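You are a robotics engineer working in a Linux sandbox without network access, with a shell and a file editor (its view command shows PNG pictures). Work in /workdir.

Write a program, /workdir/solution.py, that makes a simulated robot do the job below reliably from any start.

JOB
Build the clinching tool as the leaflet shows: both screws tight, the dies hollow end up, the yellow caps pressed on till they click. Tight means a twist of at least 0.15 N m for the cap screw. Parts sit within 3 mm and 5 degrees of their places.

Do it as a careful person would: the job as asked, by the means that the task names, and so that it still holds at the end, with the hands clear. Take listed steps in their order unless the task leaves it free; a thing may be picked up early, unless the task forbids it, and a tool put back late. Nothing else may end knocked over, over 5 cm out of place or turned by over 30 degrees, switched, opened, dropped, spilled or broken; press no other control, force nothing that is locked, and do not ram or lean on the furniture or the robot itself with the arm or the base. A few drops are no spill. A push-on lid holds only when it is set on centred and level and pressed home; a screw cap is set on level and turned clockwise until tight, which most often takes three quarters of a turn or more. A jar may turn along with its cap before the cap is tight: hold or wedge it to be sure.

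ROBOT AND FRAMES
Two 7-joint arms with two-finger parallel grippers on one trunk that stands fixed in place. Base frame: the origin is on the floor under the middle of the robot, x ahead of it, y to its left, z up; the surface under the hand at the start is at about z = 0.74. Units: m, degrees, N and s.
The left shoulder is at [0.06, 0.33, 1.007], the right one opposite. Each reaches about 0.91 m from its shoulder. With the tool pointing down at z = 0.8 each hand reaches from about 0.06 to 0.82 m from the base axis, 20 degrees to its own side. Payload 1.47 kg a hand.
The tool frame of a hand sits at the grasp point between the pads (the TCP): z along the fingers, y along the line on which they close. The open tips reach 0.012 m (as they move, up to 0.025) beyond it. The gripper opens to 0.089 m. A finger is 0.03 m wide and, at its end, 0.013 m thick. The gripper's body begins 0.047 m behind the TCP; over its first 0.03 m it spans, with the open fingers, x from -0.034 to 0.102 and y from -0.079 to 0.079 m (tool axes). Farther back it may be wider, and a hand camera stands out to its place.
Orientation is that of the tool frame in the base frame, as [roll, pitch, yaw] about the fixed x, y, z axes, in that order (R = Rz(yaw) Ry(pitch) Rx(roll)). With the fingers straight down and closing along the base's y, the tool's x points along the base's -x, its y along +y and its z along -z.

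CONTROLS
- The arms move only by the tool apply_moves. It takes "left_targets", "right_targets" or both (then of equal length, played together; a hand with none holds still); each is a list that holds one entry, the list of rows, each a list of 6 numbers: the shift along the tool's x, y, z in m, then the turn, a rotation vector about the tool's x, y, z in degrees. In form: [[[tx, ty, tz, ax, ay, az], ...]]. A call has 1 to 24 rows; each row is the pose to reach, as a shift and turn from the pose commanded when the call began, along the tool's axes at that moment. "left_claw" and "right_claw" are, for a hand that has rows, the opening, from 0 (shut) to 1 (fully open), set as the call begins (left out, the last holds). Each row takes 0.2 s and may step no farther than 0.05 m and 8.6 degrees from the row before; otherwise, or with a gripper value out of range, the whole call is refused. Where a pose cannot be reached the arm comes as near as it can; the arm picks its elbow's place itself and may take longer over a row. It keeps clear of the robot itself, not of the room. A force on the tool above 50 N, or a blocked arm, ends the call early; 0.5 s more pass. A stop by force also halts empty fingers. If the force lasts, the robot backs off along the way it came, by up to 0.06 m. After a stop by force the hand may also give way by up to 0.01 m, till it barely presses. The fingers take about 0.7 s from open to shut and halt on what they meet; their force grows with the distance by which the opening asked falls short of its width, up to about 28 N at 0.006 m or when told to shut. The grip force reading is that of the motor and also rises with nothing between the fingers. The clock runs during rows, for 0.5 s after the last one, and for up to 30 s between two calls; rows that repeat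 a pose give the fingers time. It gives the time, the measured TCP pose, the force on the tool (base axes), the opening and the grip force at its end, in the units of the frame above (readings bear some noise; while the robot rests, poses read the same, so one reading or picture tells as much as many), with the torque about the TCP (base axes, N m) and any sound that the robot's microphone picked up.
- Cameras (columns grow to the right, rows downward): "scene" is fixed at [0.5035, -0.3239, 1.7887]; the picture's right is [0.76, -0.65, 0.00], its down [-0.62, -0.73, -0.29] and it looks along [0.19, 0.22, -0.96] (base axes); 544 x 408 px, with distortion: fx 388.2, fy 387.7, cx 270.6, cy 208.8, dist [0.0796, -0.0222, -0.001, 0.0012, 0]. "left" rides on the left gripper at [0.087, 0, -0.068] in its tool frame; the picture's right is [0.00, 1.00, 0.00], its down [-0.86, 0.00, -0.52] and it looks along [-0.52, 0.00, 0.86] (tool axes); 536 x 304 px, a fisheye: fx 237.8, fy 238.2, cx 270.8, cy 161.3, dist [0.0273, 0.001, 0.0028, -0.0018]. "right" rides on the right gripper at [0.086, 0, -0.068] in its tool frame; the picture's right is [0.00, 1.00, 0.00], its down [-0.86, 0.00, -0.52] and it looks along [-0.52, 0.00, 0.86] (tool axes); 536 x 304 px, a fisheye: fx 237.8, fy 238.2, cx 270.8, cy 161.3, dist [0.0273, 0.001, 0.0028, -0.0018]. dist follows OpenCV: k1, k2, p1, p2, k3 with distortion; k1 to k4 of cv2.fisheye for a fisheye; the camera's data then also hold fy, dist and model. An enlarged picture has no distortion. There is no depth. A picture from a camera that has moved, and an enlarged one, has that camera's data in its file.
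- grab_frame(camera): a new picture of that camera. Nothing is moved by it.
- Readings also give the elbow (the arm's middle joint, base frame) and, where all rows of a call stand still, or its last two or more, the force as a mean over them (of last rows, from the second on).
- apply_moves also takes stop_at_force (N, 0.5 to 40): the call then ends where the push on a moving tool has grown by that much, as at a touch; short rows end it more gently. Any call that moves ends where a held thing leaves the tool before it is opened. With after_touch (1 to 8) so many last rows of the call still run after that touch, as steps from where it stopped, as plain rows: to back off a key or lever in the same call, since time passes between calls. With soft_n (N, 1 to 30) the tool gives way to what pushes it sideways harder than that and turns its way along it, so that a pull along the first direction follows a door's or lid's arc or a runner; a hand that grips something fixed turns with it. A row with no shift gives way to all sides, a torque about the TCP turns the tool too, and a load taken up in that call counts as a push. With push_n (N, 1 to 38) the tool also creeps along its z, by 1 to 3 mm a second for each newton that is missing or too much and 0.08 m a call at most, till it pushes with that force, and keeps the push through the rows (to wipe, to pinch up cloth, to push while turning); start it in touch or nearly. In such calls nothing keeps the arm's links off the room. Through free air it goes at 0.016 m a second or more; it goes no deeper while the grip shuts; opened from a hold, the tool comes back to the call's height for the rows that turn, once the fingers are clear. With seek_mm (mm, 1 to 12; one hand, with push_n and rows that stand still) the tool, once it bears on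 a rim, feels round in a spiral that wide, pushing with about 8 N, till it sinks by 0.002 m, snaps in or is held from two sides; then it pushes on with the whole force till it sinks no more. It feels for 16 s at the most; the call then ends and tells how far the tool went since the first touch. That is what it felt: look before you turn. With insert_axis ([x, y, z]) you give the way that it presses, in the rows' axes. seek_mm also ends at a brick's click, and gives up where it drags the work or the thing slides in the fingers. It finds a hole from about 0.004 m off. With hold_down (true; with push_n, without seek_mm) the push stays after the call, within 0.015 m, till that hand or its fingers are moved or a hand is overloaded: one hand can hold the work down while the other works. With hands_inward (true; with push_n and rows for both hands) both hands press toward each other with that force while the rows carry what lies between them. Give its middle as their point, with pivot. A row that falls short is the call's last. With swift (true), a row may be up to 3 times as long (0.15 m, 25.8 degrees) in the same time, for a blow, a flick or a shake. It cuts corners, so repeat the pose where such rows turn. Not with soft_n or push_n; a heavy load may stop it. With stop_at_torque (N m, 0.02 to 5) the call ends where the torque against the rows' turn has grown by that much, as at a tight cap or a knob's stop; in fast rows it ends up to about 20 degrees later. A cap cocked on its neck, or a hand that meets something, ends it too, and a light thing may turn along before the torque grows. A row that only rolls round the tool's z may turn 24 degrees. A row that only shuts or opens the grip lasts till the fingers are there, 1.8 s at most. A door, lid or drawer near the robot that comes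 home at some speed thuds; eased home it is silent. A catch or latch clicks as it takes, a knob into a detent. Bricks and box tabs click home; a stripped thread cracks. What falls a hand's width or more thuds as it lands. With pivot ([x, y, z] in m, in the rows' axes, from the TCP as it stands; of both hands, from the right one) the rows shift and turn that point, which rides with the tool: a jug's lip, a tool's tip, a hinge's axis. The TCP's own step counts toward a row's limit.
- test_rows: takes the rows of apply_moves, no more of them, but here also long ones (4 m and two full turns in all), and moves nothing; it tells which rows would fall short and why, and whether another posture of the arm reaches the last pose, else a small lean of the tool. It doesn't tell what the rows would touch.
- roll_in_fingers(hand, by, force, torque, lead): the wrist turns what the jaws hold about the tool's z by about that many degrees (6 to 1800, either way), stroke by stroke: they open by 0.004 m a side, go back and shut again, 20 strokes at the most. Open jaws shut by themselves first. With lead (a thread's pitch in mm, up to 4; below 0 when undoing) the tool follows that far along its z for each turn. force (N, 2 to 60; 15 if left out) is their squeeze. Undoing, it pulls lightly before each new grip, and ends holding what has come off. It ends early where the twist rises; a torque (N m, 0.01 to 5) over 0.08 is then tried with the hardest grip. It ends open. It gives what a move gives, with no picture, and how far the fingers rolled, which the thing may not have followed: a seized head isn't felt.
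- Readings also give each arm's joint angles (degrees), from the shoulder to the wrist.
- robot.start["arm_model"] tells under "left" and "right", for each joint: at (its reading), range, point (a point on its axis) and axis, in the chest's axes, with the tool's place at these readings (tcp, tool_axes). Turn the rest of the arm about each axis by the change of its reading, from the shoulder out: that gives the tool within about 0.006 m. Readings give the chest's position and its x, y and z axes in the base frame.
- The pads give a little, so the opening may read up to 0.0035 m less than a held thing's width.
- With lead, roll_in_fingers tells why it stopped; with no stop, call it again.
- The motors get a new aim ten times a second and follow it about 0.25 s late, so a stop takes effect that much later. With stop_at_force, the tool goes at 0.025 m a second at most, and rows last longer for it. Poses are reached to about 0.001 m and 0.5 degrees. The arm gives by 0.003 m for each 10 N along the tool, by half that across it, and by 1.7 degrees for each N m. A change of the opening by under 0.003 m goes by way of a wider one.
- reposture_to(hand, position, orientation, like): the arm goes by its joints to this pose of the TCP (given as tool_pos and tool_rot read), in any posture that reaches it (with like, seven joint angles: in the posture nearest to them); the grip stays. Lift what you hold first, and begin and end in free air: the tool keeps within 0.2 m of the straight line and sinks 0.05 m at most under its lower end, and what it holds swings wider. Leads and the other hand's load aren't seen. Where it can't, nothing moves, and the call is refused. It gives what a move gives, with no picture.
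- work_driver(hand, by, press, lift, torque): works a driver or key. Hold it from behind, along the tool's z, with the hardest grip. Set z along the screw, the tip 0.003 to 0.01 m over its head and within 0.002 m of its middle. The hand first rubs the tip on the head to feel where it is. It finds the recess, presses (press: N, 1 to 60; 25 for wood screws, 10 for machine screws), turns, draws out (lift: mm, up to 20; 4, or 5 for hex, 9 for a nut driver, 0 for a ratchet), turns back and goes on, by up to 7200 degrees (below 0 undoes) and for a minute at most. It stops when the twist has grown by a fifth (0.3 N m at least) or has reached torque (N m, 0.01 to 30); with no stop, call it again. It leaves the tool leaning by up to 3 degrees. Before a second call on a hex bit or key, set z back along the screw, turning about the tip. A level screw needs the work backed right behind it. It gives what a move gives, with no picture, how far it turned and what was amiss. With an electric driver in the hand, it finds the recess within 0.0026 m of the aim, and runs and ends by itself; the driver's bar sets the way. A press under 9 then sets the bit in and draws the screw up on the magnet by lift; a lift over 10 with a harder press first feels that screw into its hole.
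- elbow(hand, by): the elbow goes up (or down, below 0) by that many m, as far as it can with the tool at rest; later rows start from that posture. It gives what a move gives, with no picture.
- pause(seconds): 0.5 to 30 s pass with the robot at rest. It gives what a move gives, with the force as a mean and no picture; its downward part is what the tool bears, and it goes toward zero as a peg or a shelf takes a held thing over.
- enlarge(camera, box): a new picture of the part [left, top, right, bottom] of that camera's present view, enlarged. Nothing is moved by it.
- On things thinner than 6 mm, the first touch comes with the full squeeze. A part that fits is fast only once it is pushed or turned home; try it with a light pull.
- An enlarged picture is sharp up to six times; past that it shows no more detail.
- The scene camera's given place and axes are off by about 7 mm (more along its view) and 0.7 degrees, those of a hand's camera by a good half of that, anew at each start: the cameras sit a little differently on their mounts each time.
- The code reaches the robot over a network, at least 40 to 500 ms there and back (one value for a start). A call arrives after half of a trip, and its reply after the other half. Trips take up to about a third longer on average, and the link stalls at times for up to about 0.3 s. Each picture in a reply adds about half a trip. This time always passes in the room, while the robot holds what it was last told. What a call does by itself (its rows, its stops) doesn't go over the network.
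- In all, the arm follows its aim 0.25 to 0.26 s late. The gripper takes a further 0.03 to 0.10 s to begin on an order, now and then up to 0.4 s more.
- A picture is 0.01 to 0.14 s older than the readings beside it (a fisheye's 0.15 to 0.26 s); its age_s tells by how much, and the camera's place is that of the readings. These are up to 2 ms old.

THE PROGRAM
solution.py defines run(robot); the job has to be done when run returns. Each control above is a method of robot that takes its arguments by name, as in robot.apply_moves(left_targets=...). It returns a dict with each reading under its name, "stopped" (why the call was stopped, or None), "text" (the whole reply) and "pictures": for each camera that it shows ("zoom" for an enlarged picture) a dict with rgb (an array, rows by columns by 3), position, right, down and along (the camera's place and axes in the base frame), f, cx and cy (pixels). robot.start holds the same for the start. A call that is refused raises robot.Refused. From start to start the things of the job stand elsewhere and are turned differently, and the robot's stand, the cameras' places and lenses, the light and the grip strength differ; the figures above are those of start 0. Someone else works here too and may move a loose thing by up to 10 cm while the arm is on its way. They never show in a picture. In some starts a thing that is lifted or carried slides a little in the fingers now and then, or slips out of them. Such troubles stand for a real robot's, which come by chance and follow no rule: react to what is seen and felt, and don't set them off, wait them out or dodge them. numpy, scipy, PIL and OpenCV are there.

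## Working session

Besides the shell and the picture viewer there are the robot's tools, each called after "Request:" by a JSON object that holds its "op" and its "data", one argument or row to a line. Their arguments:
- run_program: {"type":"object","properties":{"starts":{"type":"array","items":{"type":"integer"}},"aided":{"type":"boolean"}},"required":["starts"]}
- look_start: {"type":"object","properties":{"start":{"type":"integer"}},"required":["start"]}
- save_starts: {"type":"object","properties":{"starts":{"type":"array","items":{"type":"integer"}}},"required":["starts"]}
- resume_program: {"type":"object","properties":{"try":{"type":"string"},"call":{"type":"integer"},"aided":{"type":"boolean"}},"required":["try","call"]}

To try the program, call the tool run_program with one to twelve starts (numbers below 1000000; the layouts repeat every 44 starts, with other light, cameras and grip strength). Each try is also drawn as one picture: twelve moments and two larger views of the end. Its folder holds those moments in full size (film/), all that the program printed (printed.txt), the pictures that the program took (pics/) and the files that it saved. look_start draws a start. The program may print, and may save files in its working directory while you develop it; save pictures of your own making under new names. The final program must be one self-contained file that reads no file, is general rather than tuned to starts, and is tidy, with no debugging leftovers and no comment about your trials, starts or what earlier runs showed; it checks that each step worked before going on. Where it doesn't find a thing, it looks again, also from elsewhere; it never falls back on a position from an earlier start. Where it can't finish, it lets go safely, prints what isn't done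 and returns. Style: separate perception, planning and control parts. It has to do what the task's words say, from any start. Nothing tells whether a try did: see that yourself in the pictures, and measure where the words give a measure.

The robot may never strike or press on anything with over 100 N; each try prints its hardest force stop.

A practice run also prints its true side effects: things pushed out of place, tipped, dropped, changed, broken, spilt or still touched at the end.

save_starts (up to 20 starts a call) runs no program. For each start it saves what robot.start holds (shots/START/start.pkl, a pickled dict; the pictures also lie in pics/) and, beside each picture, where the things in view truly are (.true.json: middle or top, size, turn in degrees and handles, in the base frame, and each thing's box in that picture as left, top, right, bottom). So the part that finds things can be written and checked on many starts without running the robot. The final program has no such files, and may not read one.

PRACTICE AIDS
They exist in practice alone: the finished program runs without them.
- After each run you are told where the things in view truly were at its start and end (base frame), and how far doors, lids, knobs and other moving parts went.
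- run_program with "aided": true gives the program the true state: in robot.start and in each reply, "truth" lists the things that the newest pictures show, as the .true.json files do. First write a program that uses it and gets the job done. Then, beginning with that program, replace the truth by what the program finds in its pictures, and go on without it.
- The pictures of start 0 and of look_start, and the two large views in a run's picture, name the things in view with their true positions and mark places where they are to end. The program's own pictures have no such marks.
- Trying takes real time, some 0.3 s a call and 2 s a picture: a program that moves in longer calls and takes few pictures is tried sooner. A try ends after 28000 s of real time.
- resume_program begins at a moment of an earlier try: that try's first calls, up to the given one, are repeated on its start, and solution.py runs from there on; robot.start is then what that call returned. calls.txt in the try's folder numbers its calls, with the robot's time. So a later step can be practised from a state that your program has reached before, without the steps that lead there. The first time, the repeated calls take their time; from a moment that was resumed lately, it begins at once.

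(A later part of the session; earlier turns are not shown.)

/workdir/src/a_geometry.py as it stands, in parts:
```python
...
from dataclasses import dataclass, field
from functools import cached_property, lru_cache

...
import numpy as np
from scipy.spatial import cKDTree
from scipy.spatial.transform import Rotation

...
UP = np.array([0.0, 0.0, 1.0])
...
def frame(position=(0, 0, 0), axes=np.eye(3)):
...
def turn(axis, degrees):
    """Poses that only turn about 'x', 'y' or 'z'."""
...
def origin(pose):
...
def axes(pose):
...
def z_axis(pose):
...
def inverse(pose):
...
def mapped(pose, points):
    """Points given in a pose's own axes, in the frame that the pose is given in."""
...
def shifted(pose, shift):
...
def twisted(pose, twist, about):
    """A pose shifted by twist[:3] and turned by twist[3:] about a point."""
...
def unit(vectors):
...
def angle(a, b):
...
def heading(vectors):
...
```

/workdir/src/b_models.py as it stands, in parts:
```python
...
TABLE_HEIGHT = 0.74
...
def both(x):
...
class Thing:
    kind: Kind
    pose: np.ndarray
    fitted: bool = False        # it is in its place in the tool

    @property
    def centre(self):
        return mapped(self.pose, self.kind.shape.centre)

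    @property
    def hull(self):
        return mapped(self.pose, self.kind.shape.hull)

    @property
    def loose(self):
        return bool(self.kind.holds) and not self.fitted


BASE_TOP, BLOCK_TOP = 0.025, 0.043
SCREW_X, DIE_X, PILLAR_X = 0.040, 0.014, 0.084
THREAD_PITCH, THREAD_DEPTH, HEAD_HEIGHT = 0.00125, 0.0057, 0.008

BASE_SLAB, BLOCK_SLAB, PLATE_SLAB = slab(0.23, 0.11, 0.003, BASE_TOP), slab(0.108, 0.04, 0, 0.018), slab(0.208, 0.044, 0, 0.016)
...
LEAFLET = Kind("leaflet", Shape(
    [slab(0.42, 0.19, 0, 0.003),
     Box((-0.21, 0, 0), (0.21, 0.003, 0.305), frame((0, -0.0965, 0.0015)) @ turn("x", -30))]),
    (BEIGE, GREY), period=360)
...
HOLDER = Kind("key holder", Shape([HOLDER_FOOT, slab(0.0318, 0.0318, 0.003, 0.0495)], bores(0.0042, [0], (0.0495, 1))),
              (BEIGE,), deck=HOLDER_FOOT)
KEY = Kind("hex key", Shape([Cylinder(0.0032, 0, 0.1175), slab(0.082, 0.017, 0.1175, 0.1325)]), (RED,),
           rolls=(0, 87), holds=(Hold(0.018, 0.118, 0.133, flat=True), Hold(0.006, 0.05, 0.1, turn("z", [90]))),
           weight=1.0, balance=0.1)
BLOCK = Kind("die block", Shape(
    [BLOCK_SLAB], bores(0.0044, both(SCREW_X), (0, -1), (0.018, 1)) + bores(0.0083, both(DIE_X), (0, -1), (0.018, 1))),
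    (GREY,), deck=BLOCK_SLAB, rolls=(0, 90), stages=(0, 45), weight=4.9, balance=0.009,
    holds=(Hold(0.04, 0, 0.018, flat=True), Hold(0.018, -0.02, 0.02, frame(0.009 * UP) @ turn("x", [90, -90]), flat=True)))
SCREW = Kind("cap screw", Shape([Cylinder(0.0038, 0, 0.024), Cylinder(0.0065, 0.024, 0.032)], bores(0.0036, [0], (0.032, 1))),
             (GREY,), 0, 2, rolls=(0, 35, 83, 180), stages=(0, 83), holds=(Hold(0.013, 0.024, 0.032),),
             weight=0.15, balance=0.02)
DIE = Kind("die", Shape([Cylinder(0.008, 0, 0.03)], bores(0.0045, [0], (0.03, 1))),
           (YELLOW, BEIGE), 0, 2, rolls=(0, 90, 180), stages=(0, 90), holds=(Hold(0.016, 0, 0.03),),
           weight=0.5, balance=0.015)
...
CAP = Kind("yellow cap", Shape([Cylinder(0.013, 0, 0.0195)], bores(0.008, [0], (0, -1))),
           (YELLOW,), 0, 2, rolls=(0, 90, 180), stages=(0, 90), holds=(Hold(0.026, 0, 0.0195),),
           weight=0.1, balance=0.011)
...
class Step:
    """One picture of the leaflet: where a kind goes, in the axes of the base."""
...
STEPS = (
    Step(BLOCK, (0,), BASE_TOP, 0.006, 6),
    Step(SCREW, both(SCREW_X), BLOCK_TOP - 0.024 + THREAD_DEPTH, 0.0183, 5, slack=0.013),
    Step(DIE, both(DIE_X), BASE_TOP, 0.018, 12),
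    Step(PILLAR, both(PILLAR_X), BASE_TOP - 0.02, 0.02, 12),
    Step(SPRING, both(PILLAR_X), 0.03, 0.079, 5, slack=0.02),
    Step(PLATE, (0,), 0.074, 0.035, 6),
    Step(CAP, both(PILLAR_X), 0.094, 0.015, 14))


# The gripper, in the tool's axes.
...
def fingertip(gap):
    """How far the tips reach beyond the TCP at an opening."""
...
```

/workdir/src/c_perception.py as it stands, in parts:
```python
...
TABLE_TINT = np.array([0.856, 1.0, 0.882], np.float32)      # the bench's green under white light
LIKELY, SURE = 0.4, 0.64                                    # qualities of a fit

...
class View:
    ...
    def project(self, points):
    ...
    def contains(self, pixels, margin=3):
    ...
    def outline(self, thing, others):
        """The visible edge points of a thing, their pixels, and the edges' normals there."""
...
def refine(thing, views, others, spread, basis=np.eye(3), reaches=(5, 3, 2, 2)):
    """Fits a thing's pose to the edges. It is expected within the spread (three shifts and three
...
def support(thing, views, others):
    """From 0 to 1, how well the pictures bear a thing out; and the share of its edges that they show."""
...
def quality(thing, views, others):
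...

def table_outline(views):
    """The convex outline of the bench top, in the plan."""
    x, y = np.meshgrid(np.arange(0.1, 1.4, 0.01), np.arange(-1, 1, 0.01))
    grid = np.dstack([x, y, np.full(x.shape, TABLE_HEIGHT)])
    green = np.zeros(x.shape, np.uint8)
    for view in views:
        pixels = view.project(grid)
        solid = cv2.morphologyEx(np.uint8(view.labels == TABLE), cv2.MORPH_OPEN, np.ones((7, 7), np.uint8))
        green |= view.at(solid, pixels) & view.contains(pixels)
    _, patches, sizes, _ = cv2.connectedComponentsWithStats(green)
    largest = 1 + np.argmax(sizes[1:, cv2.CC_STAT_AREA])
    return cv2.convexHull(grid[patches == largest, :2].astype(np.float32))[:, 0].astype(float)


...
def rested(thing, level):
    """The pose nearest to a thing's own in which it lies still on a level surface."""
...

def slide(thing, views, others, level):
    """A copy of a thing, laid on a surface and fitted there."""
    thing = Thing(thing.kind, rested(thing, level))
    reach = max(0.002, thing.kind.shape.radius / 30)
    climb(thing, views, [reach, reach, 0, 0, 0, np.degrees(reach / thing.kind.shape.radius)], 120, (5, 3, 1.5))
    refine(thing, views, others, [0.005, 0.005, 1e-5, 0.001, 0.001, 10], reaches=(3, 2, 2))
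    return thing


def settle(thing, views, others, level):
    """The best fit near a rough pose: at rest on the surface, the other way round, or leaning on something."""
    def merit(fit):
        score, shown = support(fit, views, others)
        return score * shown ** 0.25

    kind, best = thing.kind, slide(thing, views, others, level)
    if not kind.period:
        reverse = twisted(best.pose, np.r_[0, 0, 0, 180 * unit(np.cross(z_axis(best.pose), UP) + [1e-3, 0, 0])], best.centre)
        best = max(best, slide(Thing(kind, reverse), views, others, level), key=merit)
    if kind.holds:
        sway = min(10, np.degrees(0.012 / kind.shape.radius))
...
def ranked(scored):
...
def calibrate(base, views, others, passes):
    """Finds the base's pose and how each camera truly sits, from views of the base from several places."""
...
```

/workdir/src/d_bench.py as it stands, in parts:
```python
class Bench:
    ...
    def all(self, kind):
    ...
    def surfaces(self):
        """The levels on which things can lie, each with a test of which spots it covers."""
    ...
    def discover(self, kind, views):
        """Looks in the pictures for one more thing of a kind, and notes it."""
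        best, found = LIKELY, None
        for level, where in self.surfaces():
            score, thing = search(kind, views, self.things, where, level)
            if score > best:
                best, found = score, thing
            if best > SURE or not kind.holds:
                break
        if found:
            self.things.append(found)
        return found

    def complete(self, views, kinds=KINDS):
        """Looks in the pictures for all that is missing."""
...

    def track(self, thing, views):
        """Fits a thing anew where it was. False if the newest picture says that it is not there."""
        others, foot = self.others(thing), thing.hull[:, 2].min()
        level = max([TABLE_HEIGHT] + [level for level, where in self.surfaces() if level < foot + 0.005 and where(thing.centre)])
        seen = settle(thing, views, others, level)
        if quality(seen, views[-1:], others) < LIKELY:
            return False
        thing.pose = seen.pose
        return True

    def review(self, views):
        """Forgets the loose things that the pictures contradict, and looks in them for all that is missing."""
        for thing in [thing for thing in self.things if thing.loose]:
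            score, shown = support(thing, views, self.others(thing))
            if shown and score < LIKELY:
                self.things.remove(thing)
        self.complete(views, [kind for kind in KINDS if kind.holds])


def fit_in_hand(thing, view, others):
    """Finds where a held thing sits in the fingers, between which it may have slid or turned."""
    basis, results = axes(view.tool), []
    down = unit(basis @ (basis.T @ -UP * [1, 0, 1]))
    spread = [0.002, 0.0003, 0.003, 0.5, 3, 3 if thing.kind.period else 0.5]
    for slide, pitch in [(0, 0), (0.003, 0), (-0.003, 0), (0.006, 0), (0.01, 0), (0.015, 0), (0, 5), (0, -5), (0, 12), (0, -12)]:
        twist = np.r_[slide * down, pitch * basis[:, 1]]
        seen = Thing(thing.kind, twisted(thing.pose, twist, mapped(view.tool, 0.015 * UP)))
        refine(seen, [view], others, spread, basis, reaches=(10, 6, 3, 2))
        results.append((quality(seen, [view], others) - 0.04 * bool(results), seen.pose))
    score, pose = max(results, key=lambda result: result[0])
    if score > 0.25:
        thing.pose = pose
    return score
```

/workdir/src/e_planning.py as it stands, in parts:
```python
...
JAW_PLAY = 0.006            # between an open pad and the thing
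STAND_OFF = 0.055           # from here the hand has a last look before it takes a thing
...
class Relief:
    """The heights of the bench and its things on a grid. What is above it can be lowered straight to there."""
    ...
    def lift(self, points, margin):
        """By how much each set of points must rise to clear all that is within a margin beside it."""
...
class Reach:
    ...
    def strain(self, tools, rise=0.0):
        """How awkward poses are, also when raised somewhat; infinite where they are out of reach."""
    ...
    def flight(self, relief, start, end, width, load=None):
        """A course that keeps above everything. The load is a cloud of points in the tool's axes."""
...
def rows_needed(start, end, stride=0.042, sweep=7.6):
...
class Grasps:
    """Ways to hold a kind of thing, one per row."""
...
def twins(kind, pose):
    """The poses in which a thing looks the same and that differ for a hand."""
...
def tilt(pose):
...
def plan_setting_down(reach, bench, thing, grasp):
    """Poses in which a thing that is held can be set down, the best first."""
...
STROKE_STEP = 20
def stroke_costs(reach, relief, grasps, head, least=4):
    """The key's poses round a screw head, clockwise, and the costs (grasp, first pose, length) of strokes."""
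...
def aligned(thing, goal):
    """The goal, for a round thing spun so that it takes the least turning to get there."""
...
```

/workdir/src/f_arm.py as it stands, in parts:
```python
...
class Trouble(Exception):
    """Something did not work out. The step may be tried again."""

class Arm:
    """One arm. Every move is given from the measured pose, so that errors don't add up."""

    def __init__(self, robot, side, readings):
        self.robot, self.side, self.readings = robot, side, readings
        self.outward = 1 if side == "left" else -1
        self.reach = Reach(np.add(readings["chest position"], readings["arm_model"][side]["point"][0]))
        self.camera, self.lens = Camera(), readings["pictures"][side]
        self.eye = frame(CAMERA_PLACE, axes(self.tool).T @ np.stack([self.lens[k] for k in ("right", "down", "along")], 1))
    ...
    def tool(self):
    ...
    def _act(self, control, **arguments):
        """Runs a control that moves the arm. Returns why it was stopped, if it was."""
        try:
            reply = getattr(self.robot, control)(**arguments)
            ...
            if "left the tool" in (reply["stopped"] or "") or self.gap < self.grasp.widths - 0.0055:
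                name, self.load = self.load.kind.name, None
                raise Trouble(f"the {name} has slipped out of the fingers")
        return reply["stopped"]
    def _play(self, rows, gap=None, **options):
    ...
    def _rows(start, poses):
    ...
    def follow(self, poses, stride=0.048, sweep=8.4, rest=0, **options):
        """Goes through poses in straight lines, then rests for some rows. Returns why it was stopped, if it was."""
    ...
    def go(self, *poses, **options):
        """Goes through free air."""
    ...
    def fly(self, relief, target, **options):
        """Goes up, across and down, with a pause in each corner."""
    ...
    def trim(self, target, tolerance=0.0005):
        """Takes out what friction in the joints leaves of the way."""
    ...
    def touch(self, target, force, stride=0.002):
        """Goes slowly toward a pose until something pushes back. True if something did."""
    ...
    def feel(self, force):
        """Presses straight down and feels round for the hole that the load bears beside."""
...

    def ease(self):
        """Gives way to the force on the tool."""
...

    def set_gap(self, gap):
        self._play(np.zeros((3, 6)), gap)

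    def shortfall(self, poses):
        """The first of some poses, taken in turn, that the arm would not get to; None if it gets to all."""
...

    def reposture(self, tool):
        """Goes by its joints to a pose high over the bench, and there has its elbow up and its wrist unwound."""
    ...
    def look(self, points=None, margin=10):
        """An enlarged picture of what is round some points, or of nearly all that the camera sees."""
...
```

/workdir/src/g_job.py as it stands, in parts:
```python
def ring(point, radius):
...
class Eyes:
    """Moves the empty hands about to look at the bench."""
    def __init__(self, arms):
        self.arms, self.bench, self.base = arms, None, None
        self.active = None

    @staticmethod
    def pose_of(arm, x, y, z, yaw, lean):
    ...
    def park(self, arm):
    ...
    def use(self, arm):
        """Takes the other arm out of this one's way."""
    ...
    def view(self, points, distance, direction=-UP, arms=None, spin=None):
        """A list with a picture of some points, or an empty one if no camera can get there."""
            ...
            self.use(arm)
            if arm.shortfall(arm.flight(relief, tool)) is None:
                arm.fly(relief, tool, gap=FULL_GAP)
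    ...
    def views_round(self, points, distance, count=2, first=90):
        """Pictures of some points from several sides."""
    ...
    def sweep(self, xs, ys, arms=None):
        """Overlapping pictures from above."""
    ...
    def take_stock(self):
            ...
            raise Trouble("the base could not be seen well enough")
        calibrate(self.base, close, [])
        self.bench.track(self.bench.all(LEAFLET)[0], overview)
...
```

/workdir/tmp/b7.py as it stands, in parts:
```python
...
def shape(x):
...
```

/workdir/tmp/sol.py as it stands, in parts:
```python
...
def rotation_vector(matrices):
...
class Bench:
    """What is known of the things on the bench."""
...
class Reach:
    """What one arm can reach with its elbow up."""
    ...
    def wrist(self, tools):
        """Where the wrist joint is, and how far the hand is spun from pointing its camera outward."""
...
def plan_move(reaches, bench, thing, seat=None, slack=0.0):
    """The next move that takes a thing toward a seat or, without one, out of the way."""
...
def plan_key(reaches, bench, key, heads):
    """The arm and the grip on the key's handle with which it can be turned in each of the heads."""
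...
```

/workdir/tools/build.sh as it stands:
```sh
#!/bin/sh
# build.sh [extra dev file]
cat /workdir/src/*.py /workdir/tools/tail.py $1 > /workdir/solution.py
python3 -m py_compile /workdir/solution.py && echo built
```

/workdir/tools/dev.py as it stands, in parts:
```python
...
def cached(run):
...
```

```bash
cd /workdir; python3 - <<'EOF'
p='src/b_models.py'; s=open(p).read()
s=s.replace('''    fitted: bool = False        # it is in its place in the tool
''','''    fitted: bool = False        # it is in its place in the tool
    doubtful: bool = False      # it wants a closer look
''')
s=s.replace('''    Step(CAP, both(PILLAR_X), 0.094, 0.015, 14))
''','''    Step(CAP, both(PILLAR_X), 0.094, 0.015, 14))
KEY_RETURN = Step(KEY, (0,), 0.003, 0.0465, 4, slack=0.01)      # in the axes of its holder
''')
s=s.replace('''THREAD_PITCH, THREAD_DEPTH, HEAD_HEIGHT = 0.00125, 0.0057, 0.008
''','''THREAD_PITCH, THREAD_DEPTH, SCREW_LENGTH, SOCKET_DEPTH = 0.00125, 0.0057, 0.032, 0.0037
''')
open(p,'w').write(s)

p='src/c_perception.py'; s=open(p).read()
s=s.replace('''    def merit(fit):
        score, shown = support(fit, views, others)
        return score * shown ** 0.25

    kind, best = thing.kind, slide(thing, views, others, level)
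    if not kind.period:
        reverse = twisted(best.pose, np.r_[0, 0, 0, 180 * unit(np.cross(z_axis(best.pose), UP) + [1e-3, 0, 0])], best.centre)
        best = max(best, slide(Thing(kind, reverse), views, others, level), key=merit)
''','''    merit = partial(evidence, views=views, others=others)
    kind, best = thing.kind, slide(thing, views, others, level)
    if not kind.period:
        best = max(best, slide(end_for_end(best), views, others, level), key=merit)
''')
s=s.replace('''def table_outline(''','''def evidence(thing, views, others):
    """Like the quality, but of two fits that are borne out the one that explains more edges has more."""
    score, shown = support(thing, views, others)
    return score * shown ** 0.25


def refit(thing, views, others, seeds, spread, basis=np.eye(3)):
    """The best of the fits from several poses, of which the first is the likeliest, and its quality."""
    results = []
    for pose in seeds:
        seen = Thing(thing.kind, pose)
        refine(seen, views, others, spread, basis, reaches=(10, 6, 3, 2))
        results.append((quality(seen, views, others) + 0.04 * (not results), seen))
        if results[0][0] > SURE + 0.1:
            break
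    return ranked(results)[0]


def table_outline(''')
s=s.replace('''def slide(''','''def end_for_end(thing):
    return Thing(thing.kind, thing.pose @ frame(2 * thing.kind.shape.centre) @ turn("x", 180))


def slide(''')
open(p,'w').write(s)
p='src/a_geometry.py'; s=open(p).read()
s=s.replace("cached_property, lru_cache","cached_property, lru_cache, partial").replace("from scipy.spatial import cKDTree\n","")
open(p,'w').write(s)

p='src/d_bench.py'; s=open(p).read()
s=s.replace('''        if found:
            self.things.append(found)
''','''        if found:
            found.doubtful = best < SURE
            self.things.append(found)
''')
a=s.index('    def track('); b=s.index('    def review(')
s=s[:a]+'''    def level_under(self, thing):
        foot = thing.hull[:, 2].min()
        return max([TABLE_HEIGHT] + [level for level, where in self.surfaces() if level < foot + 0.005 and where(thing.centre)])

    def track(self, thing, views):
        """Fits a thing anew where it was. False if the pictures say that it is not there."""
        others, level = self.others(thing), self.level_under(thing)
        at_rest = rows_needed(thing.pose, rested(thing, level), 0.0003, 0.5) < 1
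        spread = [0.003, 0.003, 1e-5, 0.001, 0.001, 5] if at_rest else [0.002, 0.002, 0.001, 2, 2, 3]
        score, seen = refit(thing, views, others, [thing.pose], spread)
        if score < SURE:
            afresh = settle(thing, views, others, level)
            if quality(afresh, views, others) > score + 0.05:
                score, seen = quality(afresh, views, others), afresh
        if score > POSSIBLE:
            thing.pose = seen.pose
        return score > POSSIBLE

    def find_on_seat(self, kind, seat, views, *ignored):
        """The thing of a kind that is on a seat or stuck over it, if the pictures show one."""
        others, along = self.others(*ignored), 0.003 if kind is BLOCK else 0.0003
        seeds = [shifted(seat, rise * UP) for rise in (0, -0.003, 0.003, 0.006, 0.01, 0.015)]
        score, seen = refit(Thing(kind, seat), views, others, seeds, [along, 0.0003, 0.004, 0.3, 0.3, 1], axes(seat))
        if kind in (DIE, CAP) and evidence(end_for_end(seen), views, others) > 1.05 * evidence(seen, views, others):
            seen = end_for_end(seen)
        return seen if score > LIKELY else None

'''+s[b:]
s=s.replace("if shown and score < LIKELY:","if shown and score < POSSIBLE:")
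a=s.index('def fit_in_hand')
s=s[:a]+'''def fit_in_hand(thing, view, others):
    """Finds where a held thing sits in the fingers, between which it may have slid or turned."""
    basis, pads = axes(view.tool), mapped(view.tool, 0.015 * UP)
    down = unit(basis @ (basis.T @ -UP * [1, 0, 1]))
    twists = [np.r_[slid * down, 0, 0, 0] for slid in (0, 0.003, -0.003, 0.006, 0.01, 0.015)]
    twists += [np.r_[aside * basis[:, 0], 0, 0, 0] for aside in (0.004, -0.004, 0.009, -0.009)]
    twists += [np.r_[0, 0, 0, pitch * basis[:, 1]] for pitch in (5, -5, 12, -12, 25, -25)]
    spread = [0.002, 0.0003, 0.003, 0.5, 3, 1]
    score, seen = refit(thing, [view], others, [twisted(thing.pose, twist, pads) for twist in twists], spread, basis)
    if score > POSSIBLE:
        thing.pose = seen.pose
    return score


'''
open(p,'w').write(s)
p='src/c_perception.py'; s=open(p).read()
s=s.replace("LIKELY, SURE = 0.4, 0.64                                    #","POSSIBLE, LIKELY, SURE = 0.28, 0.36, 0.64                   #")
open(p,'w').write(s)

p='src/f_arm.py'; s=open(p).read()
s=s.replace('''class Arm:''','''class Lost(Trouble):
    """A thing is no longer where it was known to be."""

    def __init__(self, thing, how):
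        super().__init__(f"the {thing.kind.name} {how}")
        self.thing = thing


class Arm:''')
s=s.replace('''                name, self.load = self.load.kind.name, None
                raise Trouble(f"the {name} has slipped out of the fingers")''','''                thing, self.load = self.load, None
                raise Lost(thing, "has slipped out of the fingers")''')
a=s.index('    def ease('); b=s.index('    def set_gap(')
s=s[:a]+'''    def ease(self, upward=True):
        """Gives way to the force on the tool and to the torque about the vertical."""
        twist = np.r_[self.force * [0.00015, 0.00015, 0.0003 * upward], 0, 0, 1.7 * self.torque[2]]
        self.follow([twisted(self.tool, twist, origin(self.tool))], rest=2)

    def screw(self, degrees, step, point, lead=0.0, rest=0, **options):
        """Turns the tool clockwise about the vertical through a point, and lowers it like a screw."""
        count, down = int(np.ceil(abs(degrees) / step)), -self.tool[2, :3]
        shares = np.minimum(np.arange(1, count + rest + 1) / count, 1)
        rows = np.outer(shares, np.r_[down * lead * degrees / 360, down * degrees])
        return self._play(rows, pivot=mapped(inverse(self.tool), point).tolist(), **options)

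    def roll(self, degrees, lead=0.0, **options):
        """Turns the tool about its own z, and advances it like a screw."""
        count = int(np.ceil(abs(degrees) / 23))
        return self._play(np.outer(np.arange(1, count + 1) / count, [0, 0, lead * degrees / 360, 0, 0, degrees]), **options)

'''+s[b:]
a=s.index('    def shortfall('); b=s.index('    def reposture(')
s=s[:a]+'''    def can_follow(self, *paths):
        """Whether the arm would get to all the poses of some paths, taken in turn."""
        poses = np.concatenate([path[np.unique(np.linspace(len(path) - 1, 0, 24 // len(paths)).round().astype(int))]
                                for path in paths])
        try:
            reply = self.robot.test_rows(**{self.side + "_targets": [self._rows(self.tool, poses).tolist()]})
        except self.robot.Refused:
            return False
        return self.side + " hand would fall short" not in reply

'''+s[b:]
open(p,'w').write(s)

p='src/g_job.py'; s=open(p).read()
s=s.replace("if arm.shortfall(arm.flight(relief, tool)) is None:","if arm.can_follow(arm.flight(relief, tool)):")
a=s.index('        calibrate(self.base, close, [])')
s=s[:a]+'''        showing = [view for view in close + survey if view.contains(view.project(self.base.centre))]
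        calibrate(self.base, showing, [], [(24, 16, 10, 6, 3, 2), (10, 6, 3, 2), (3, 2, 2)])
        self.bench.track(self.bench.all(LEAFLET)[0], overview)
        self.bench.complete(close + survey)
        calibrate(self.base, showing, self.bench.others(self.base), [(3, 2, 2)] * 2)

    def inspect(self, thing):
        """Looks at a doubtful thing closely from three sides, and finds its pose anew."""
        radius = thing.kind.shape.radius
        views = self.views_round(ring(thing.centre, radius + 0.015), 0.17 + radius, 3)
        if not views:
            thing.doubtful = False
            return
        self.bench.things.remove(thing)
        seen = self.bench.discover(thing.kind, views)
        if seen:
            seen.doubtful = False
        else:
            self.last_seen[thing.kind] = thing.centre

    def forget(self, thing):
        self.bench.things.remove(thing)
        self.last_seen[thing.kind] = np.r_[thing.centre[:2], TABLE_HEIGHT]

    def searches(self, kind):
        """Sets of pictures, first of where a thing of a kind was last seen and then of the whole bench."""
        if kind in self.last_seen:
            near = self.last_seen.pop(kind)
            yield self.views_round(ring(near, 0.15), 0.32, 3)
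            yield self.views_round(ring(near, 0.25), 0.42, 4, 45)
        low, high = self.bench.outline.min(0), self.bench.outline.max(0)
        for shift in 0.1, 0.2:
            yield self.sweep(np.arange(low[0] + shift, min(high[0], 0.95), 0.2), np.arange(low[1] + shift, high[1], 0.2))

    def find(self, kind):
        """All the things of a kind, each seen well. Searches for those that are missing."""
        searches = self.searches(kind)
        for _ in range(12):
            doubtful = [thing for thing in self.bench.all(kind) if thing.doubtful and thing.loose]
            if doubtful:
                self.inspect(doubtful[0])
            elif len(self.bench.all(kind)) == kind.count:
                return self.bench.all(kind)
            elif (views := next(searches, None)) is None:
                break
            else:
                self.bench.review(views)
                self.bench.complete(views, [kind])
        raise Missing(f"a {kind.name} could not be found")


'''
s=s.replace('''        self.active = None

    @static''','''        self.active, self.last_seen = None, {}

    @static''')
open(p,'w').write(s)
p='src/f_arm.py'; s=open(p).read()
s=s.replace('''class Lost(''','''class Missing(Exception):
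    """A thing that the job needs is nowhere to be seen."""


class Lost(''')
open(p,'w').write(s)

p='src/e_planning.py'; s=open(p).read()
s+='''def way_in(tool):
    """The direction in which an open hand comes down on a thing: downward, but along the pads."""
    return unit(tool[:3, 1] * tool[2, 1] - UP)


def stand_off(tool):
    return shifted(tool, -STAND_OFF * way_in(tool))


def jaw_gap(grasp):
    return grasp.widths + 2 * JAW_PLAY


'''
open(p,'w').write(s)
EOF
git mv -k 2>/dev/null; mv src/g_job.py src/g_eyes.py
cat > src/h_hands.py <<'EOF'
class Hands:
    """Picks things up and puts them down."""

    HOVER = 0.015

    def __init__(self, eyes):
        self.eyes, self.arms, self.bench = eyes, eyes.arms, eyes.bench

    def relief(self, *without):
        return Relief(self.bench.others(*without))

    def vetted(self, thing, plan):
        """The plan's move, planned again until the robot says that it reaches all of it."""
        for _ in range(8):
            move = plan()
            if not np.isfinite(move.cost):
                break
            arm, relief, place = self.arms[move.arm], self.relief(thing), move.goal @ move.grasp.tools
            self.eyes.use(arm)
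            reaching = np.concatenate([arm.flight(relief, stand_off(move.pick)), [move.pick]])
            load = mapped(inverse(move.grasp.tools), thing.kind.shape.cloud)
            if not arm.can_follow(reaching):
                arm.reach.refused.append(move.pick)
            elif not arm.can_follow(reaching, arm.reach.flight(relief, move.pick, place, move.grasp.widths, load)):
                arm.reach.refused.append(place)
            else:
                return move
        raise Blocked(thing)

    def take(self, thing, plan):
        """Picks a thing up as a plan says, after a last look at it. Returns the move."""
        for _ in range(3):
            move = self.vetted(thing, plan)
            arm, planned = self.arms[move.arm], Thing(thing.kind, move.pick @ inverse(move.grasp.tools))
            arm.fly(self.relief(), stand_off(move.pick), gap=jaw_gap(move.grasp))
            thing.pose = planned.pose
            if not self.bench.track(thing, [arm.look(thing.hull, 25)]):
                raise Lost(thing, "is not where it was")
            thing.pose = aligned(planned, thing.pose)
            if rows_needed(planned.pose, thing.pose, 0.005, 8) < 1:
                self.grab(arm, thing, move.grasp)
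                return move
        raise Lost(thing, "does not keep its place")

    def grab(self, arm, thing, grasp):
        pick = thing.pose @ grasp.tools
        above = shifted(pick, -0.035 * way_in(pick))
        arm.go(above, rest=1)
        arm.trim(above, 0.001)
        if not arm.touch(pick, 5, 0.005) or rows_needed(arm.tool, pick, 0.0015, 2) < 1:
            arm.trim(pick, 0.0007)
            arm.set_gap(0)
        if not -0.004 < arm.gap - grasp.widths < 0.0015:
            arm.set_gap(jaw_gap(grasp))
            arm.go(stand_off(pick))
            raise Lost(thing, "could not be gripped")
        arm.load, arm.grasp, arm.grip = thing, grasp, inverse(grasp.tools)
        self.lift_clear(arm)

    def lift_clear(self, arm):
        """Lifts the load slowly out of whatever is round it."""
        cloud = mapped(arm.load.pose, arm.load.kind.shape.cloud)
        clear = shifted(arm.tool, (max(self.relief(arm.load).lift(cloud, 0.004), 0) + 0.012) * UP)
        for _ in range(3):
            if not arm.touch(shifted(arm.tool, (clear[2, 3] - arm.tool[2, 3]) * UP), 14, 0.005):
                return
            arm.ease(upward=False)
        raise Trouble(f"the {arm.load.kind.name} is caught on something")

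    def bring(self, arm, goal, rise):
        """Carries the load to some way over a goal and sees there how it sits in the fingers.
        Returns the tool's pose that puts it at the goal."""
        thing, relief = arm.load, self.relief(arm.load)
        arm.fly(relief, shifted(goal, (rise + self.HOVER) * UP) @ inverse(arm.grip), stride=0.035)
        for _ in range(3):
            expected = thing.pose
            fit_in_hand(thing, arm.look(thing.hull, 20), relief.things)
            arm.grip, goal = inverse(arm.tool) @ thing.pose, aligned(thing, goal)
            if rows_needed(expected, thing.pose, 0.003, 3) < 1:
                break
            arm.go(shifted(goal, (rise + self.HOVER) * UP) @ inverse(arm.grip), rest=2, stride=0.01, sweep=4)
        home = goal @ inverse(arm.grip)
        arm.go(shifted(home, (rise + 0.004) * UP), rest=1, stride=0.005)
        arm.trim(shifted(home, (rise + 0.004) * UP))
        return home

    def let_go(self, arm):
        """Opens the hand without a jerk and draws it back."""
        arm.ease()
        arm.load = None
        arm.set_gap(jaw_gap(arm.grasp))
        arm.go(stand_off(arm.tool), stride=0.015, rest=2)

    def set_down(self, arm, goal):
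        """Puts the load on the bench."""
        thing, home = arm.load, self.bring(arm, goal, 0.002)
        arm.touch(shifted(home, -0.01 * UP), 3)
        self.let_go(arm)
        thing.pose = rested(thing, TABLE_HEIGHT)
        if not self.bench.track(thing, [arm.look(thing.hull, 25)]):
            raise Lost(thing, "did not stay where it was put")

    def lower(self, arm, home, step):
        """Lowers the load into or over its guide and presses it home. Returns how far short it stays."""
        def press(force):
            arm.touch(shifted(arm.tool, (home[2, 3] - 0.003 - arm.tool[2, 3]) * UP), force, 0.003)
            return arm.tool[2, 3] - home[2, 3]

        short = press(4 + step.kind.weight)
        for _ in range(5):
            arm.ease()
            before, short = short, press(step.push)
            if short > step.entry - 0.004 and short > before - 0.0007:
                arm.ease()
                arm.feel(8)
                short = arm.tool[2, 3] - home[2, 3]
            if short < 0.001 or short > before - 0.0007:
                break
        return short

    def insert(self, arm, goal, step):
        """Puts the load in its seat and lets it go."""
        for _ in range(3):
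            home = self.bring(arm, goal, step.entry)
            arm.sounds = ""
            if self.lower(arm, home, step) < max(step.entry - 0.004, step.entry / 2):
                self.let_go(arm)
                return
            arm.ease()
            self.lift_clear(arm)
        raise Trouble(f"the {step.kind.name} does not go in")

    def put_aside(self, arm):
        """Sets the load down on a free spot, wherever the present grip allows."""
        thing, relief = arm.load, self.relief(arm.load)
        self.lift_clear(arm)
        grasp = Grasps(inverse(arm.grip), arm.grasp.widths, arm.grasp.bearings, arm.grasp.levers)
        for pose in plan_setting_down(arm.reach, self.bench, thing, grasp[None])[:6]:
            if arm.can_follow(arm.flight(relief, pose @ grasp.tools)):
                return self.set_down(arm, pose)
        raise Trouble(f"there is no place for the {thing.kind.name}")

    def put_down_here(self, arm):
        thing = arm.load
        arm.touch(shifted(arm.tool, (TABLE_HEIGHT - 0.005 - thing.hull[:, 2].min()) * UP), 3 + thing.kind.weight, 0.004)
        self.let_go(arm)
        thing.doubtful = True


EOF
cat > src/i_screws.py <<'EOF'
class Screwing:
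    """Runs the screws down with the fingers and tightens them with the key."""

    TIGHT = 0.33        # N m; a good margin over what is asked

    def __init__(self, hands):
        self.hands, self.eyes, self.arms = hands, hands.eyes, hands.arms

    def run_down(self, screw, block_top):
        """Spins a screw in until its head bears. What is left, the key takes up."""
        width, swing_back = SCREW.holds[0].width, 120
        place = np.r_[screw.pose[:2, 3], block_top + 0.004 + fingertip(width)]

        def start(arm):
            return frame(place) @ turn("z", heading(place - arm.reach.shoulder) + swing_back) @ turn("x", 180)

        arm = min(self.arms, key=lambda arm: arm.reach.strain(start(arm), 0.04) + (arm is not self.eyes.active))
        self.eyes.use(arm)
        above = shifted(start(arm), 0.02 * UP)
        if not arm.can_follow(arm.flight(self.hands.relief(), above)):
            return
        arm.fly(self.hands.relief(), above, gap=width + 0.008)
        arm.trim(above, 0.001)
        if arm.touch(start(arm), 5, 0.004):
            raise Trouble("the fingers do not get round the screw's head")
        turned = 0
        for _ in range(11):
            arm.trim(start(arm))
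            arm.set_gap(0)
            if abs(arm.gap - width) > 0.004:
                break
            stopped = arm.roll(2 * swing_back, THREAD_PITCH, stop_at_torque=0.1)
            stroke = (heading(start(arm)[:3, 0]) - heading(arm.tool[:3, 0]) + 20) % 360 - 20
            turned += stroke
            arm.set_gap(width + 0.008)
            if stopped and turned > 0.7 * 360 * THREAD_DEPTH / THREAD_PITCH:
                break
            arm.roll(-stroke, THREAD_PITCH)
        arm.set_gap(width + 0.008)
        arm.go(shifted(arm.tool, 0.04 * UP), stride=0.015, rest=2)
        seen = self.eyes.bench.find_on_seat(SCREW, screw.pose, [arm.look(screw.hull, 20)], screw)
        if seen:
            screw.pose = shifted(screw.pose, (seen.pose[2, 3] - screw.pose[2, 3]) * UP)

    def stroke(self, arm, screw):
        """Sets the key on a screw and turns it. True if that made the screw tight."""
        key, head = arm.load, mapped(screw.pose, SCREW_LENGTH * UP)
        grasp = Grasps(inverse(arm.grip), arm.grasp.widths, arm.grasp.bearings, arm.grasp.levers)
        poses, costs = stroke_costs(arm.reach, self.hands.relief(key), grasp[None], head)
        _, first, length = np.unravel_index(costs.argmin(), costs.shape)
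        if not np.isfinite(costs.min()):
            raise Trouble("the key cannot be turned in this grip")
        home = self.hands.bring(arm, poses[first], 0)
        arm.touch(shifted(home, -0.009 * UP), 3, 0.001)
        left, stopped = length * STROKE_STEP, None
        while left > 0 and not stopped:
            stopped = arm.screw(min(left, 80), 4, origin(key.pose), rest=2, push_n=6, stop_at_torque=0.12)
            left -= 80
        for _ in range(14 if stopped else 0):
            if arm.torque[2] > self.TIGHT:
                break
            arm.screw(2, 1, origin(key.pose), rest=3)
        torque, tip = arm.torque[2], key.pose[2, 3]
        arm.screw(-12 * max(torque, 0) - 1, 3, origin(key.pose), rest=2)
        arm.touch(shifted(arm.tool, self.hands.HOVER * UP), 14, 0.003)
        return torque > self.TIGHT and tip < head[2] + 0.001

    def tighten(self, arm, screw):
        if not any(self.stroke(arm, screw) for _ in range(12)):
            raise Trouble("a screw does not come tight")


EOF
cat > src/j_job.py <<'EOF'
class Job:
    """The leaflet's steps in their order, each checked before the next."""

    def __init__(self, robot):
        readings = dict(robot.start)
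        self.arms = [Arm(robot, side, readings) for side in ("left", "right")]
        self.reaches = [arm.reach for arm in self.arms]
        self.eyes = Eyes(self.arms)
        self.bench = self.hands = self.screwing = None
        self.key_seat, self.tight = None, []
        self.tasks = [("find the parts", self.take_stock)]
        for step in STEPS:
            self.tasks += [(f"fit {step.kind.name} {n + 1} of {len(step.xs)}", partial(self.fit, step, x))
                           for n, x in enumerate(step.xs)]
            if step.kind is SCREW:
                self.tasks += [("run the screws down", self.run_screws_down), ("tighten the screws", self.tighten_screws),
                               ("put the key back", self.return_key)]
        self.tasks.append(("check the finished tool", self.check))

    def do(self):
        while self.tasks:
            name, task = self.tasks[0]
            for tries_left in range(7, -1, -1):
                try:
                    task()
                    break
                except Trouble as trouble:
                    print(f"Trying to {name}: {trouble}.")
                    self.recover(trouble)
                    if not tries_left:
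                        raise
            self.tasks.pop(0)
            for reach in self.reaches:
                reach.refused.clear()

    def recover(self, trouble):
        """Empties the hands and notes what a mishap has changed."""
        if isinstance(trouble, Lost):
            self.eyes.forget(trouble.thing)
        for arm in self.arms:
            for way in self.put_away, self.hands and self.hands.put_down_here:
                try:
                    if arm.load:
                        way(arm)
                except Lost as loss:
                    self.eyes.forget(loss.thing)
                except Trouble as further:
                    print(f"Putting a thing down: {further}.")

    def put_away(self, arm):
        if arm.load.kind is KEY:
            self.hands.lift_clear(arm)
            self.hands.insert(arm, self.key_seat, KEY_RETURN)
        else:
            self.hands.put_aside(arm)

    def withdraw(self):
        for arm in self.arms:
            try:
                self.eyes.park(arm)
            except Trouble as trouble:
                print(f"Withdrawing: {trouble}.")

    def take_stock(self):
        self.eyes.take_stock()
        self.bench, self.hands = self.eyes.bench, Hands(self.eyes)
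        self.screwing = Screwing(self.hands)

    def seat(self, step, x):
        """Screws and dies go by the block as it was seen to lie, all else by the base."""
        base = self.eyes.base.pose
        if step.kind in (SCREW, DIE):
            base = frame(np.r_[self.bench.all(BLOCK)[0].pose[:2, 3], base[2, 3]], axes(base))
        return base @ frame((x, 0, step.height))

    def move_away(self, thing):
        move = self.hands.take(thing, partial(plan_move, self.reaches, self.bench, thing))
        self.hands.set_down(self.arms[move.arm], move.goal)

    def clear_base(self, kind):
        """Takes off the base whatever lies over it, but for the kind that is to be fitted next."""
        for thing in list(self.bench.things):
            cloud = mapped(inverse(self.eyes.base.pose) @ thing.pose, thing.kind.shape.cloud)
            over = np.all(abs(cloud[:, :2]) < BASE_SLAB.half[:2] - 0.003, 1) & (cloud[:, 2] > BASE_TOP - 0.003)
            if thing.loose and thing.kind is not kind and over.any():
                self.move_away(thing)

    def fetch(self, kind, seat, slack):
        """Takes up a part in a grip in which it can be put in a seat, if need be by way of other grips."""
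        for _ in range(6):
            parts = [thing for thing in self.eyes.find(kind) if thing.loose]
            part = min(parts, key=lambda part: np.linalg.norm(part.centre - origin(seat)))
            try:
                move = self.hands.take(part, partial(plan_move, self.reaches, self.bench, part, seat, slack))
            except Blocked:
                self.unblock(part)
                continue
            if move.seated:
                return self.arms[move.arm], move.goal
            self.hands.set_down(self.arms[move.arm], move.goal)
        raise Trouble(f"no good grip on the {kind.name} was found")

    def unblock(self, part):
        """Moves away the nearest loose thing that can be moved."""
        def distance(thing):
            return np.linalg.norm(thing.hull[:, None, :2] - part.hull[:, :2], axis=-1).min()

        for reach in self.reaches:
            reach.refused.clear()
        for thing in sorted(self.bench.others(part), key=distance):
            if thing.loose and thing.kind is not KEY and distance(thing) < 0.1:
                try:
                    return self.move_away(thing)
                except Blocked:
                    pass
        part.doubtful = True
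        raise Blocked(part)

    def is_home(self, seen, seat):
        off = mapped(inverse(seat), origin(seen.pose))
        return np.hypot(*off[:2]) < 0.0012 and abs(off[2]) < 0.002 and tilt(seen.pose) < 3

    def fit(self, step, x):
        seat = self.seat(step, x)
        self.clear_base(step.kind)
        arm, goal = self.fetch(step.kind, seat, step.slack)
        part = arm.load
        self.hands.insert(arm, goal, step)
        seen = self.bench.find_on_seat(step.kind, seat, [arm.look(part.hull, 20)], part)
        if not seen or not self.is_home(seen, seat):
            views = self.eyes.views_round(ring(part.centre, step.kind.shape.radius + 0.01), 0.2, 3)
            seen = self.bench.find_on_seat(step.kind, seat, views, part)
        if not seen:
            raise Lost(part, "is not in its seat")
        part.pose = seen.pose
        if not self.is_home(seen, seat):
            raise Trouble(f"the {step.kind.name} is not home")
        if step.kind is CAP and not arm.sounds:
            raise Trouble("the cap did not click")
        part.pose, part.fitted = frame(np.r_[seen.pose[:2, 3], seat[2, 3]], axes(seat)), True

    def run_screws_down(self):
        for screw in self.bench.all(SCREW):
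            self.screwing.run_down(screw, self.eyes.base.pose[2, 3] + BLOCK_TOP)

    def holder_seat(self, key):
        """The key's pose in its holder, turned as it is now if it is there."""
        holder = self.eyes.find(HOLDER)[0]
        return frame(mapped(holder.pose, KEY_RETURN.height * UP)) @ turn("z", heading(key.pose[:3, 0]))

    def tighten_screws(self):
        key = self.eyes.find(KEY)[0]
        self.key_seat = self.holder_seat(key) if self.key_seat is None else self.key_seat
        self.return_key()
        screws = [screw for screw in self.bench.all(SCREW) if screw not in self.tight]
        heads = [mapped(screw.pose, SCREW_LENGTH * UP) for screw in screws]
        key = self.eyes.find(KEY)[0]
        move = self.hands.take(key, partial(plan_key, self.reaches, self.bench, key, heads))
        self.key_seat = aligned_twin(key, self.key_seat)
        for screw in screws:
            self.screwing.tighten(self.arms[move.arm], screw)
            self.tight.append(screw)

    def return_key(self):
        """Makes sure that the key stands in its holder."""
        for arm in self.arms:
            if arm.load:
                self.hands.insert(arm, self.key_seat, KEY_RETURN)
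                key = self.bench.all(KEY)[0]
                key.pose = self.key_seat
                if not self.bench.track(key, [arm.look(key.hull)]):
                    raise Lost(key, "is not in its holder")
        key = self.eyes.find(KEY)[0]
        if np.linalg.norm(key.centre - mapped(self.key_seat, KEY.shape.centre)) > 0.008:
            self.key_seat = self.fetch(KEY, self.key_seat, KEY_RETURN.slack)[1]
            self.return_key()

    def check(self):
        views = self.eyes.views_round(self.eyes.base.hull + 0.03 * UP, 0.3, 4, 45)
        for thing in self.bench.things:
            if thing.fitted and support(thing, views, self.bench.others(thing))[1]:
                seen = self.bench.find_on_seat(thing.kind, thing.pose, views, thing)
                if not seen or rows_needed(seen.pose, thing.pose, 0.003, 5) > 1:
                    print(f"In the last pictures a {thing.kind.name} is not clearly in its place.")


def run(robot):
    job = Job(robot)
    try:
        job.do()
        print("The clinching tool is built.")
    except (Trouble, Missing) as trouble:
        print(f"Stopped: {trouble}. Not done: {', '.join(name for name, _ in job.tasks)}.")
    finally:
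        job.withdraw()
EOF
rm src/h_run.py
python3 - <<'EOF'
p='/workdir/src/f_arm.py'; s=open(p).read()
s=s.replace('''class Lost(''','''class Blocked(Trouble):
    def __init__(self, thing):
        super().__init__(f"no hand can get at the {thing.kind.name}")


class Lost(''')
open(p,'w').write(s)
p='/workdir/src/e_planning.py'; s=open(p).read()
s=s.replace('''def way_in(''','''def aligned_twin(thing, goal):
    """Of a goal and its twin, the one that is turned most like the thing."""
    return min(twins(thing.kind, goal), key=lambda twin: angle(twin[:3, 0], thing.pose[:3, 0]))


def way_in(''')
open(p,'w').write(s)
EOF
tools/build.sh; tail -c 300 src/c_perception.py; tail -c 200 src/e_planning.py
```

```text
built
 target += design.T @ weight @ offset
        step = np.linalg.solve(normal, target)
        base.pose = twisted(base.pose, step[:6], base.centre)
        for camera, change in zip(cameras, step[6:].reshape(-1, 6)):
            camera.mount = camera.mount @ frame(change[:3], rotation(change[3:]))


g the pads."""
    return unit(tool[:3, 1] * tool[2, 1] - UP)


def stand_off(tool):
    return shifted(tool, -STAND_OFF * way_in(tool))


def jaw_gap(grasp):
    return grasp.widths + 2 * JAW_PLAY
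```

```bash
cd /workdir; cat > tmp/t4.py <<'EOF'
exec(open('/workdir/tools/dev.py').read())
import os
K={k.name:k for k in (*S.KINDS,S.BASE,S.LEAFLET)}
def desc(m,R):
    if not np.isfinite(m.cost): return 'INF'
    pl=m.goal@m.grasp.tools
    return '%s c%.1f %s w%.0f b%.0f lean%.0f/%.0f spin%.0f/%.0f'%('LR'[m.arm],m.cost,'seat' if m.seated else 'stage%s T%.0f'%(S.origin(m.goal)[:2].round(2),S.tilt(m.goal)),m.grasp.widths*1000,m.grasp.bearings*1000,S.angle(S.z_axis(m.pick),-S.UP),S.angle(S.z_axis(pl),-S.UP),R[m.arm].wrist(m.pick)[1],R[m.arm].wrist(pl)[1])
for run in sys.argv[1:]:
    f=f'tmp/things_{run}.pkl'
    if not os.path.exists(f):
        V,b,base=cached(run); b.complete(V[2:22]); pickle.dump([(t.kind.name,t.pose) for t in b.things],open(f,'wb'))
    b=S.Bench(pickle.load(open(f'tmp/cal_{run}.pkl','rb'))[2]); b.things=[S.Thing(K[n],p) for n,p in pickle.load(open(f,'rb'))]; base=b.all(S.BASE)[0]
    R=[S.Reach(np.array([0.06,s*0.33,1.007])) for s in(1,-1)]
    print(run)
    for t in b.things:
        cloud=S.mapped(S.inverse(base.pose)@t.pose,t.kind.shape.cloud)
        if t.loose and (np.all(abs(cloud[:,:2])<S.BASE_SLAB.half[:2]-0.003,1)&(cloud[:,2]>0.022)).any():
            t0=time.time(); m=S.plan_move(R,b,t); print('  clear',t.kind.name,desc(m,R),'%.1fs'%(time.time()-t0)); t.pose=m.goal
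    for st in S.STEPS:
        for x in st.xs:
            seat=base.pose@S.frame((x,0,st.height)); t=min([t for t in b.all(st.kind) if t.loose],key=lambda t:np.linalg.norm(t.centre-S.origin(seat)))
            out=''
            for k in range(4):
                t0=time.time(); m=S.plan_move(R,b,t,seat,st.slack); out+=desc(m,R)+' %.1fs; '%(time.time()-t0)
                if not np.isfinite(m.cost): break
                t.pose=m.goal
                if m.seated: break
            print('  ',st.kind.name[-6:],out); t.pose=seat; t.fitted=True
        if st.kind is S.SCREW:
            t0=time.time(); m=S.plan_key(R,b,b.all(S.KEY)[0],[S.mapped(t.pose,0.032*S.UP) for t in b.all(S.SCREW)]); print('   key',desc(m,R),'%.1fs'%(time.time()-t0))
EOF
timeout 570 python3 tmp/t4.py 016_start13 016_start1 2>&1 | tail -32
```

```text
016_start13
    block L c1.2 seat w40 b12 lean0/0 spin-4/-52 1.8s; 
    screw L c19.4 stage[0.68 0.29] T83 w13 b6 lean7/7 spin41/-41 1.8s; L c11.2 seat w13 b3 lean53/30 spin-71/10 1.8s; 
    screw INF 0.7s; 
   key R c-1.6 seat w18 b30 lean2/2 spin-88/-88 4.1s
   die R c2.2 seat w16 b6 lean0/0 spin1/45 1.5s; 
   die R c3.0 seat w16 b6 lean10/10 spin-29/46 1.4s; 
   pillar L c0.4 seat w16 b32 lean0/0 spin1/-15 2.8s; 
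   pillar L c0.4 seat w16 b32 lean0/0 spin14/-1 2.3s; 
   spring L c0.6 seat w31 b20 lean0/0 spin-9/-15 3.4s; 
   spring L c0.9 seat w31 b17 lean10/10 spin2/-2 3.1s; 
    plate R c1.9 seat w22 b19 lean15/20 spin3/-57 4.0s; 
   ow cap L c1.4 seat w26 b11 lean10/10 spin32/-14 1.3s; 
   ow cap L c0.9 seat w26 b13 lean0/0 spin6/-1 1.5s; 
016_start1
  clear punch plate R c5.8 stage[ 0.64 -0.4 ] T36 w22 b25 lean17/16 spin1/9 8.7s
    block L c1.5 seat w40 b12 lean0/0 spin65/-61 0.2s; 
    screw L c1.7 seat w13 b7 lean0/0 spin-3/3 0.8s; 
    screw L c2.6 seat w13 b6 lean12/0 spin-45/-5 0.6s; 
   key R c-1.7 seat w18 b30 lean0/0 spin83/83 3.1s
   die L c2.2 seat w16 b6 lean0/0 spin2/-59 0.7s; 
   die L c2.2 seat w16 b6 lean0/0 spin-9/-62 0.8s; 
   pillar L c0.4 seat w16 b32 lean0/0 spin4/7 2.5s; 
   pillar L c0.4 seat w16 b36 lean0/0 spin2/-10 1.7s; 
   spring L c0.6 seat w31 b20 lean0/0 spin1/-23 2.6s; 
   spring R c1.5 seat w31 b15 lean10/10 spin34/94 2.4s; 
    plate R c1.8 seat w22 b23 lean26/10 spin10/-44 1.3s; 
   ow cap L c0.9 seat w26 b13 lean0/0 spin-8/7 1.4s; 
   ow cap L c0.9 seat w26 b13 lean0/0 spin-13/-10 1.2s; 
```

```bash
cd /workdir; cat > tools/trace.py <<'EOF'


# ---- development tracer ----
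_TR=open('trace.txt','w')
def _t(*a):
    print('%4d %5.0f'%(len(REC.log),REC.clock),*a,file=_TR,flush=True)
def _d(a,b,basis=np.eye(3)):
    return 'd(%.1f %.1f %.1f)mm (%.1f %.1f %.1f)deg'%(*((origin(b)-origin(a))@basis*1000),*(rotation_vector(axes(b)@axes(a).T)@basis))
def _wrap(owner,name,post,pre=lambda *a,**k:None):
    f=getattr(owner,name) if not isinstance(owner,dict) else owner[name]
    def g(*a,**k):
        p=pre(*a,**k); t0=_time.process_time()
        r=f(*a,**k); m=post(r,p,*a,**k)
        if m: _t(name,m,'[%.1fs]'%(_time.process_time()-t0) if _time.process_time()-t0>3 else '')
        return r
    if isinstance(owner,dict): owner[name]=g
    else: setattr(owner,name,g)
def _desc(m,R):
    if not np.isfinite(m.cost): return 'INF'
    pl=m.goal@m.grasp.tools
    return '%s c%.1f %s w%.0f b%.0f lean%.0f/%.0f spin%.0f/%.0f'%('LR'[m.arm],m.cost,'seat' if m.seated else 'stage%s T%.0f'%(origin(m.goal)[:2].round(2),tilt(m.goal)),m.grasp.widths*1000,m.grasp.bearings*1000,angle(z_axis(m.pick),-UP),angle(z_axis(pl),-UP),R[m.arm].wrist(m.pick)[1],R[m.arm].wrist(pl)[1])
_G=globals()
for _n in('plan_move','plan_key'): _wrap(_G,_n,lambda r,p,R,b,t,*a:t.kind.name+' '+_desc(r,R))
_wrap(Bench,'discover',lambda r,p,s,k,v:k.name+(' none' if r is None else ' %s T%.0f q%.2f'%(r.centre.round(4),tilt(r.pose),quality(r,v,s.others(r)))) if r is None or r.doubtful or len(v)<15 else None)
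_wrap(Bench,'track',lambda r,p,s,t,v:'%s %s q%.2f %s'%(t.kind.name,r,quality(t,v,s.others(t)),_d(p,t.pose)),lambda s,t,v:t.pose)
_wrap(_G,'fit_in_hand',lambda r,p,t,v,o:'q%.2f %s'%(r,_d(p,t.pose,axes(v.tool))),lambda t,v,o:t.pose)
_wrap(Bench,'find_on_seat',lambda r,p,s,k,seat,v,*i:k.name+(' none' if r is None else ' q%.2f %s'%(quality(r,v,s.others(*i)),_d(seat,r.pose))))
_wrap(Hands,'lower',lambda r,p,s,a,h,st:'short %.1f %s calls %d F%s %s'%(r*1000,_d(h,a.tool),len(REC.log)-p,a.force,a.sounds),lambda *a:len(REC.log))
_wrap(Arm,'feel',lambda r,p,a,f:_d(p,a.tool),lambda a,f:a.tool)
_wrap(Arm,'can_follow',lambda r,p,a,*x:None if r else 'NO')
_wrap(Screwing,'run_down',lambda r,p,s,t,z:'calls %d'%(len(REC.log)-p),lambda *a:len(REC.log))
_wrap(Screwing,'stroke',lambda r,p,s,a,t:'%s calls %d peak %.2f'%(r,len(REC.log)-p,max(q[a.side+'_ft_torque'][2] for n,k,q in REC.log[p:] if n=='apply_moves')),lambda *a:len(REC.log))
_wrap(Job,'recover',lambda r,p,s,t:'done',lambda s,t:_t('TROUBLE',t))
_wrap(Eyes,'take_stock',lambda r,p,s:'%d things'%len(s.bench.things))
EOF
tools/build.sh tools/trace.py
```

```text
built
```

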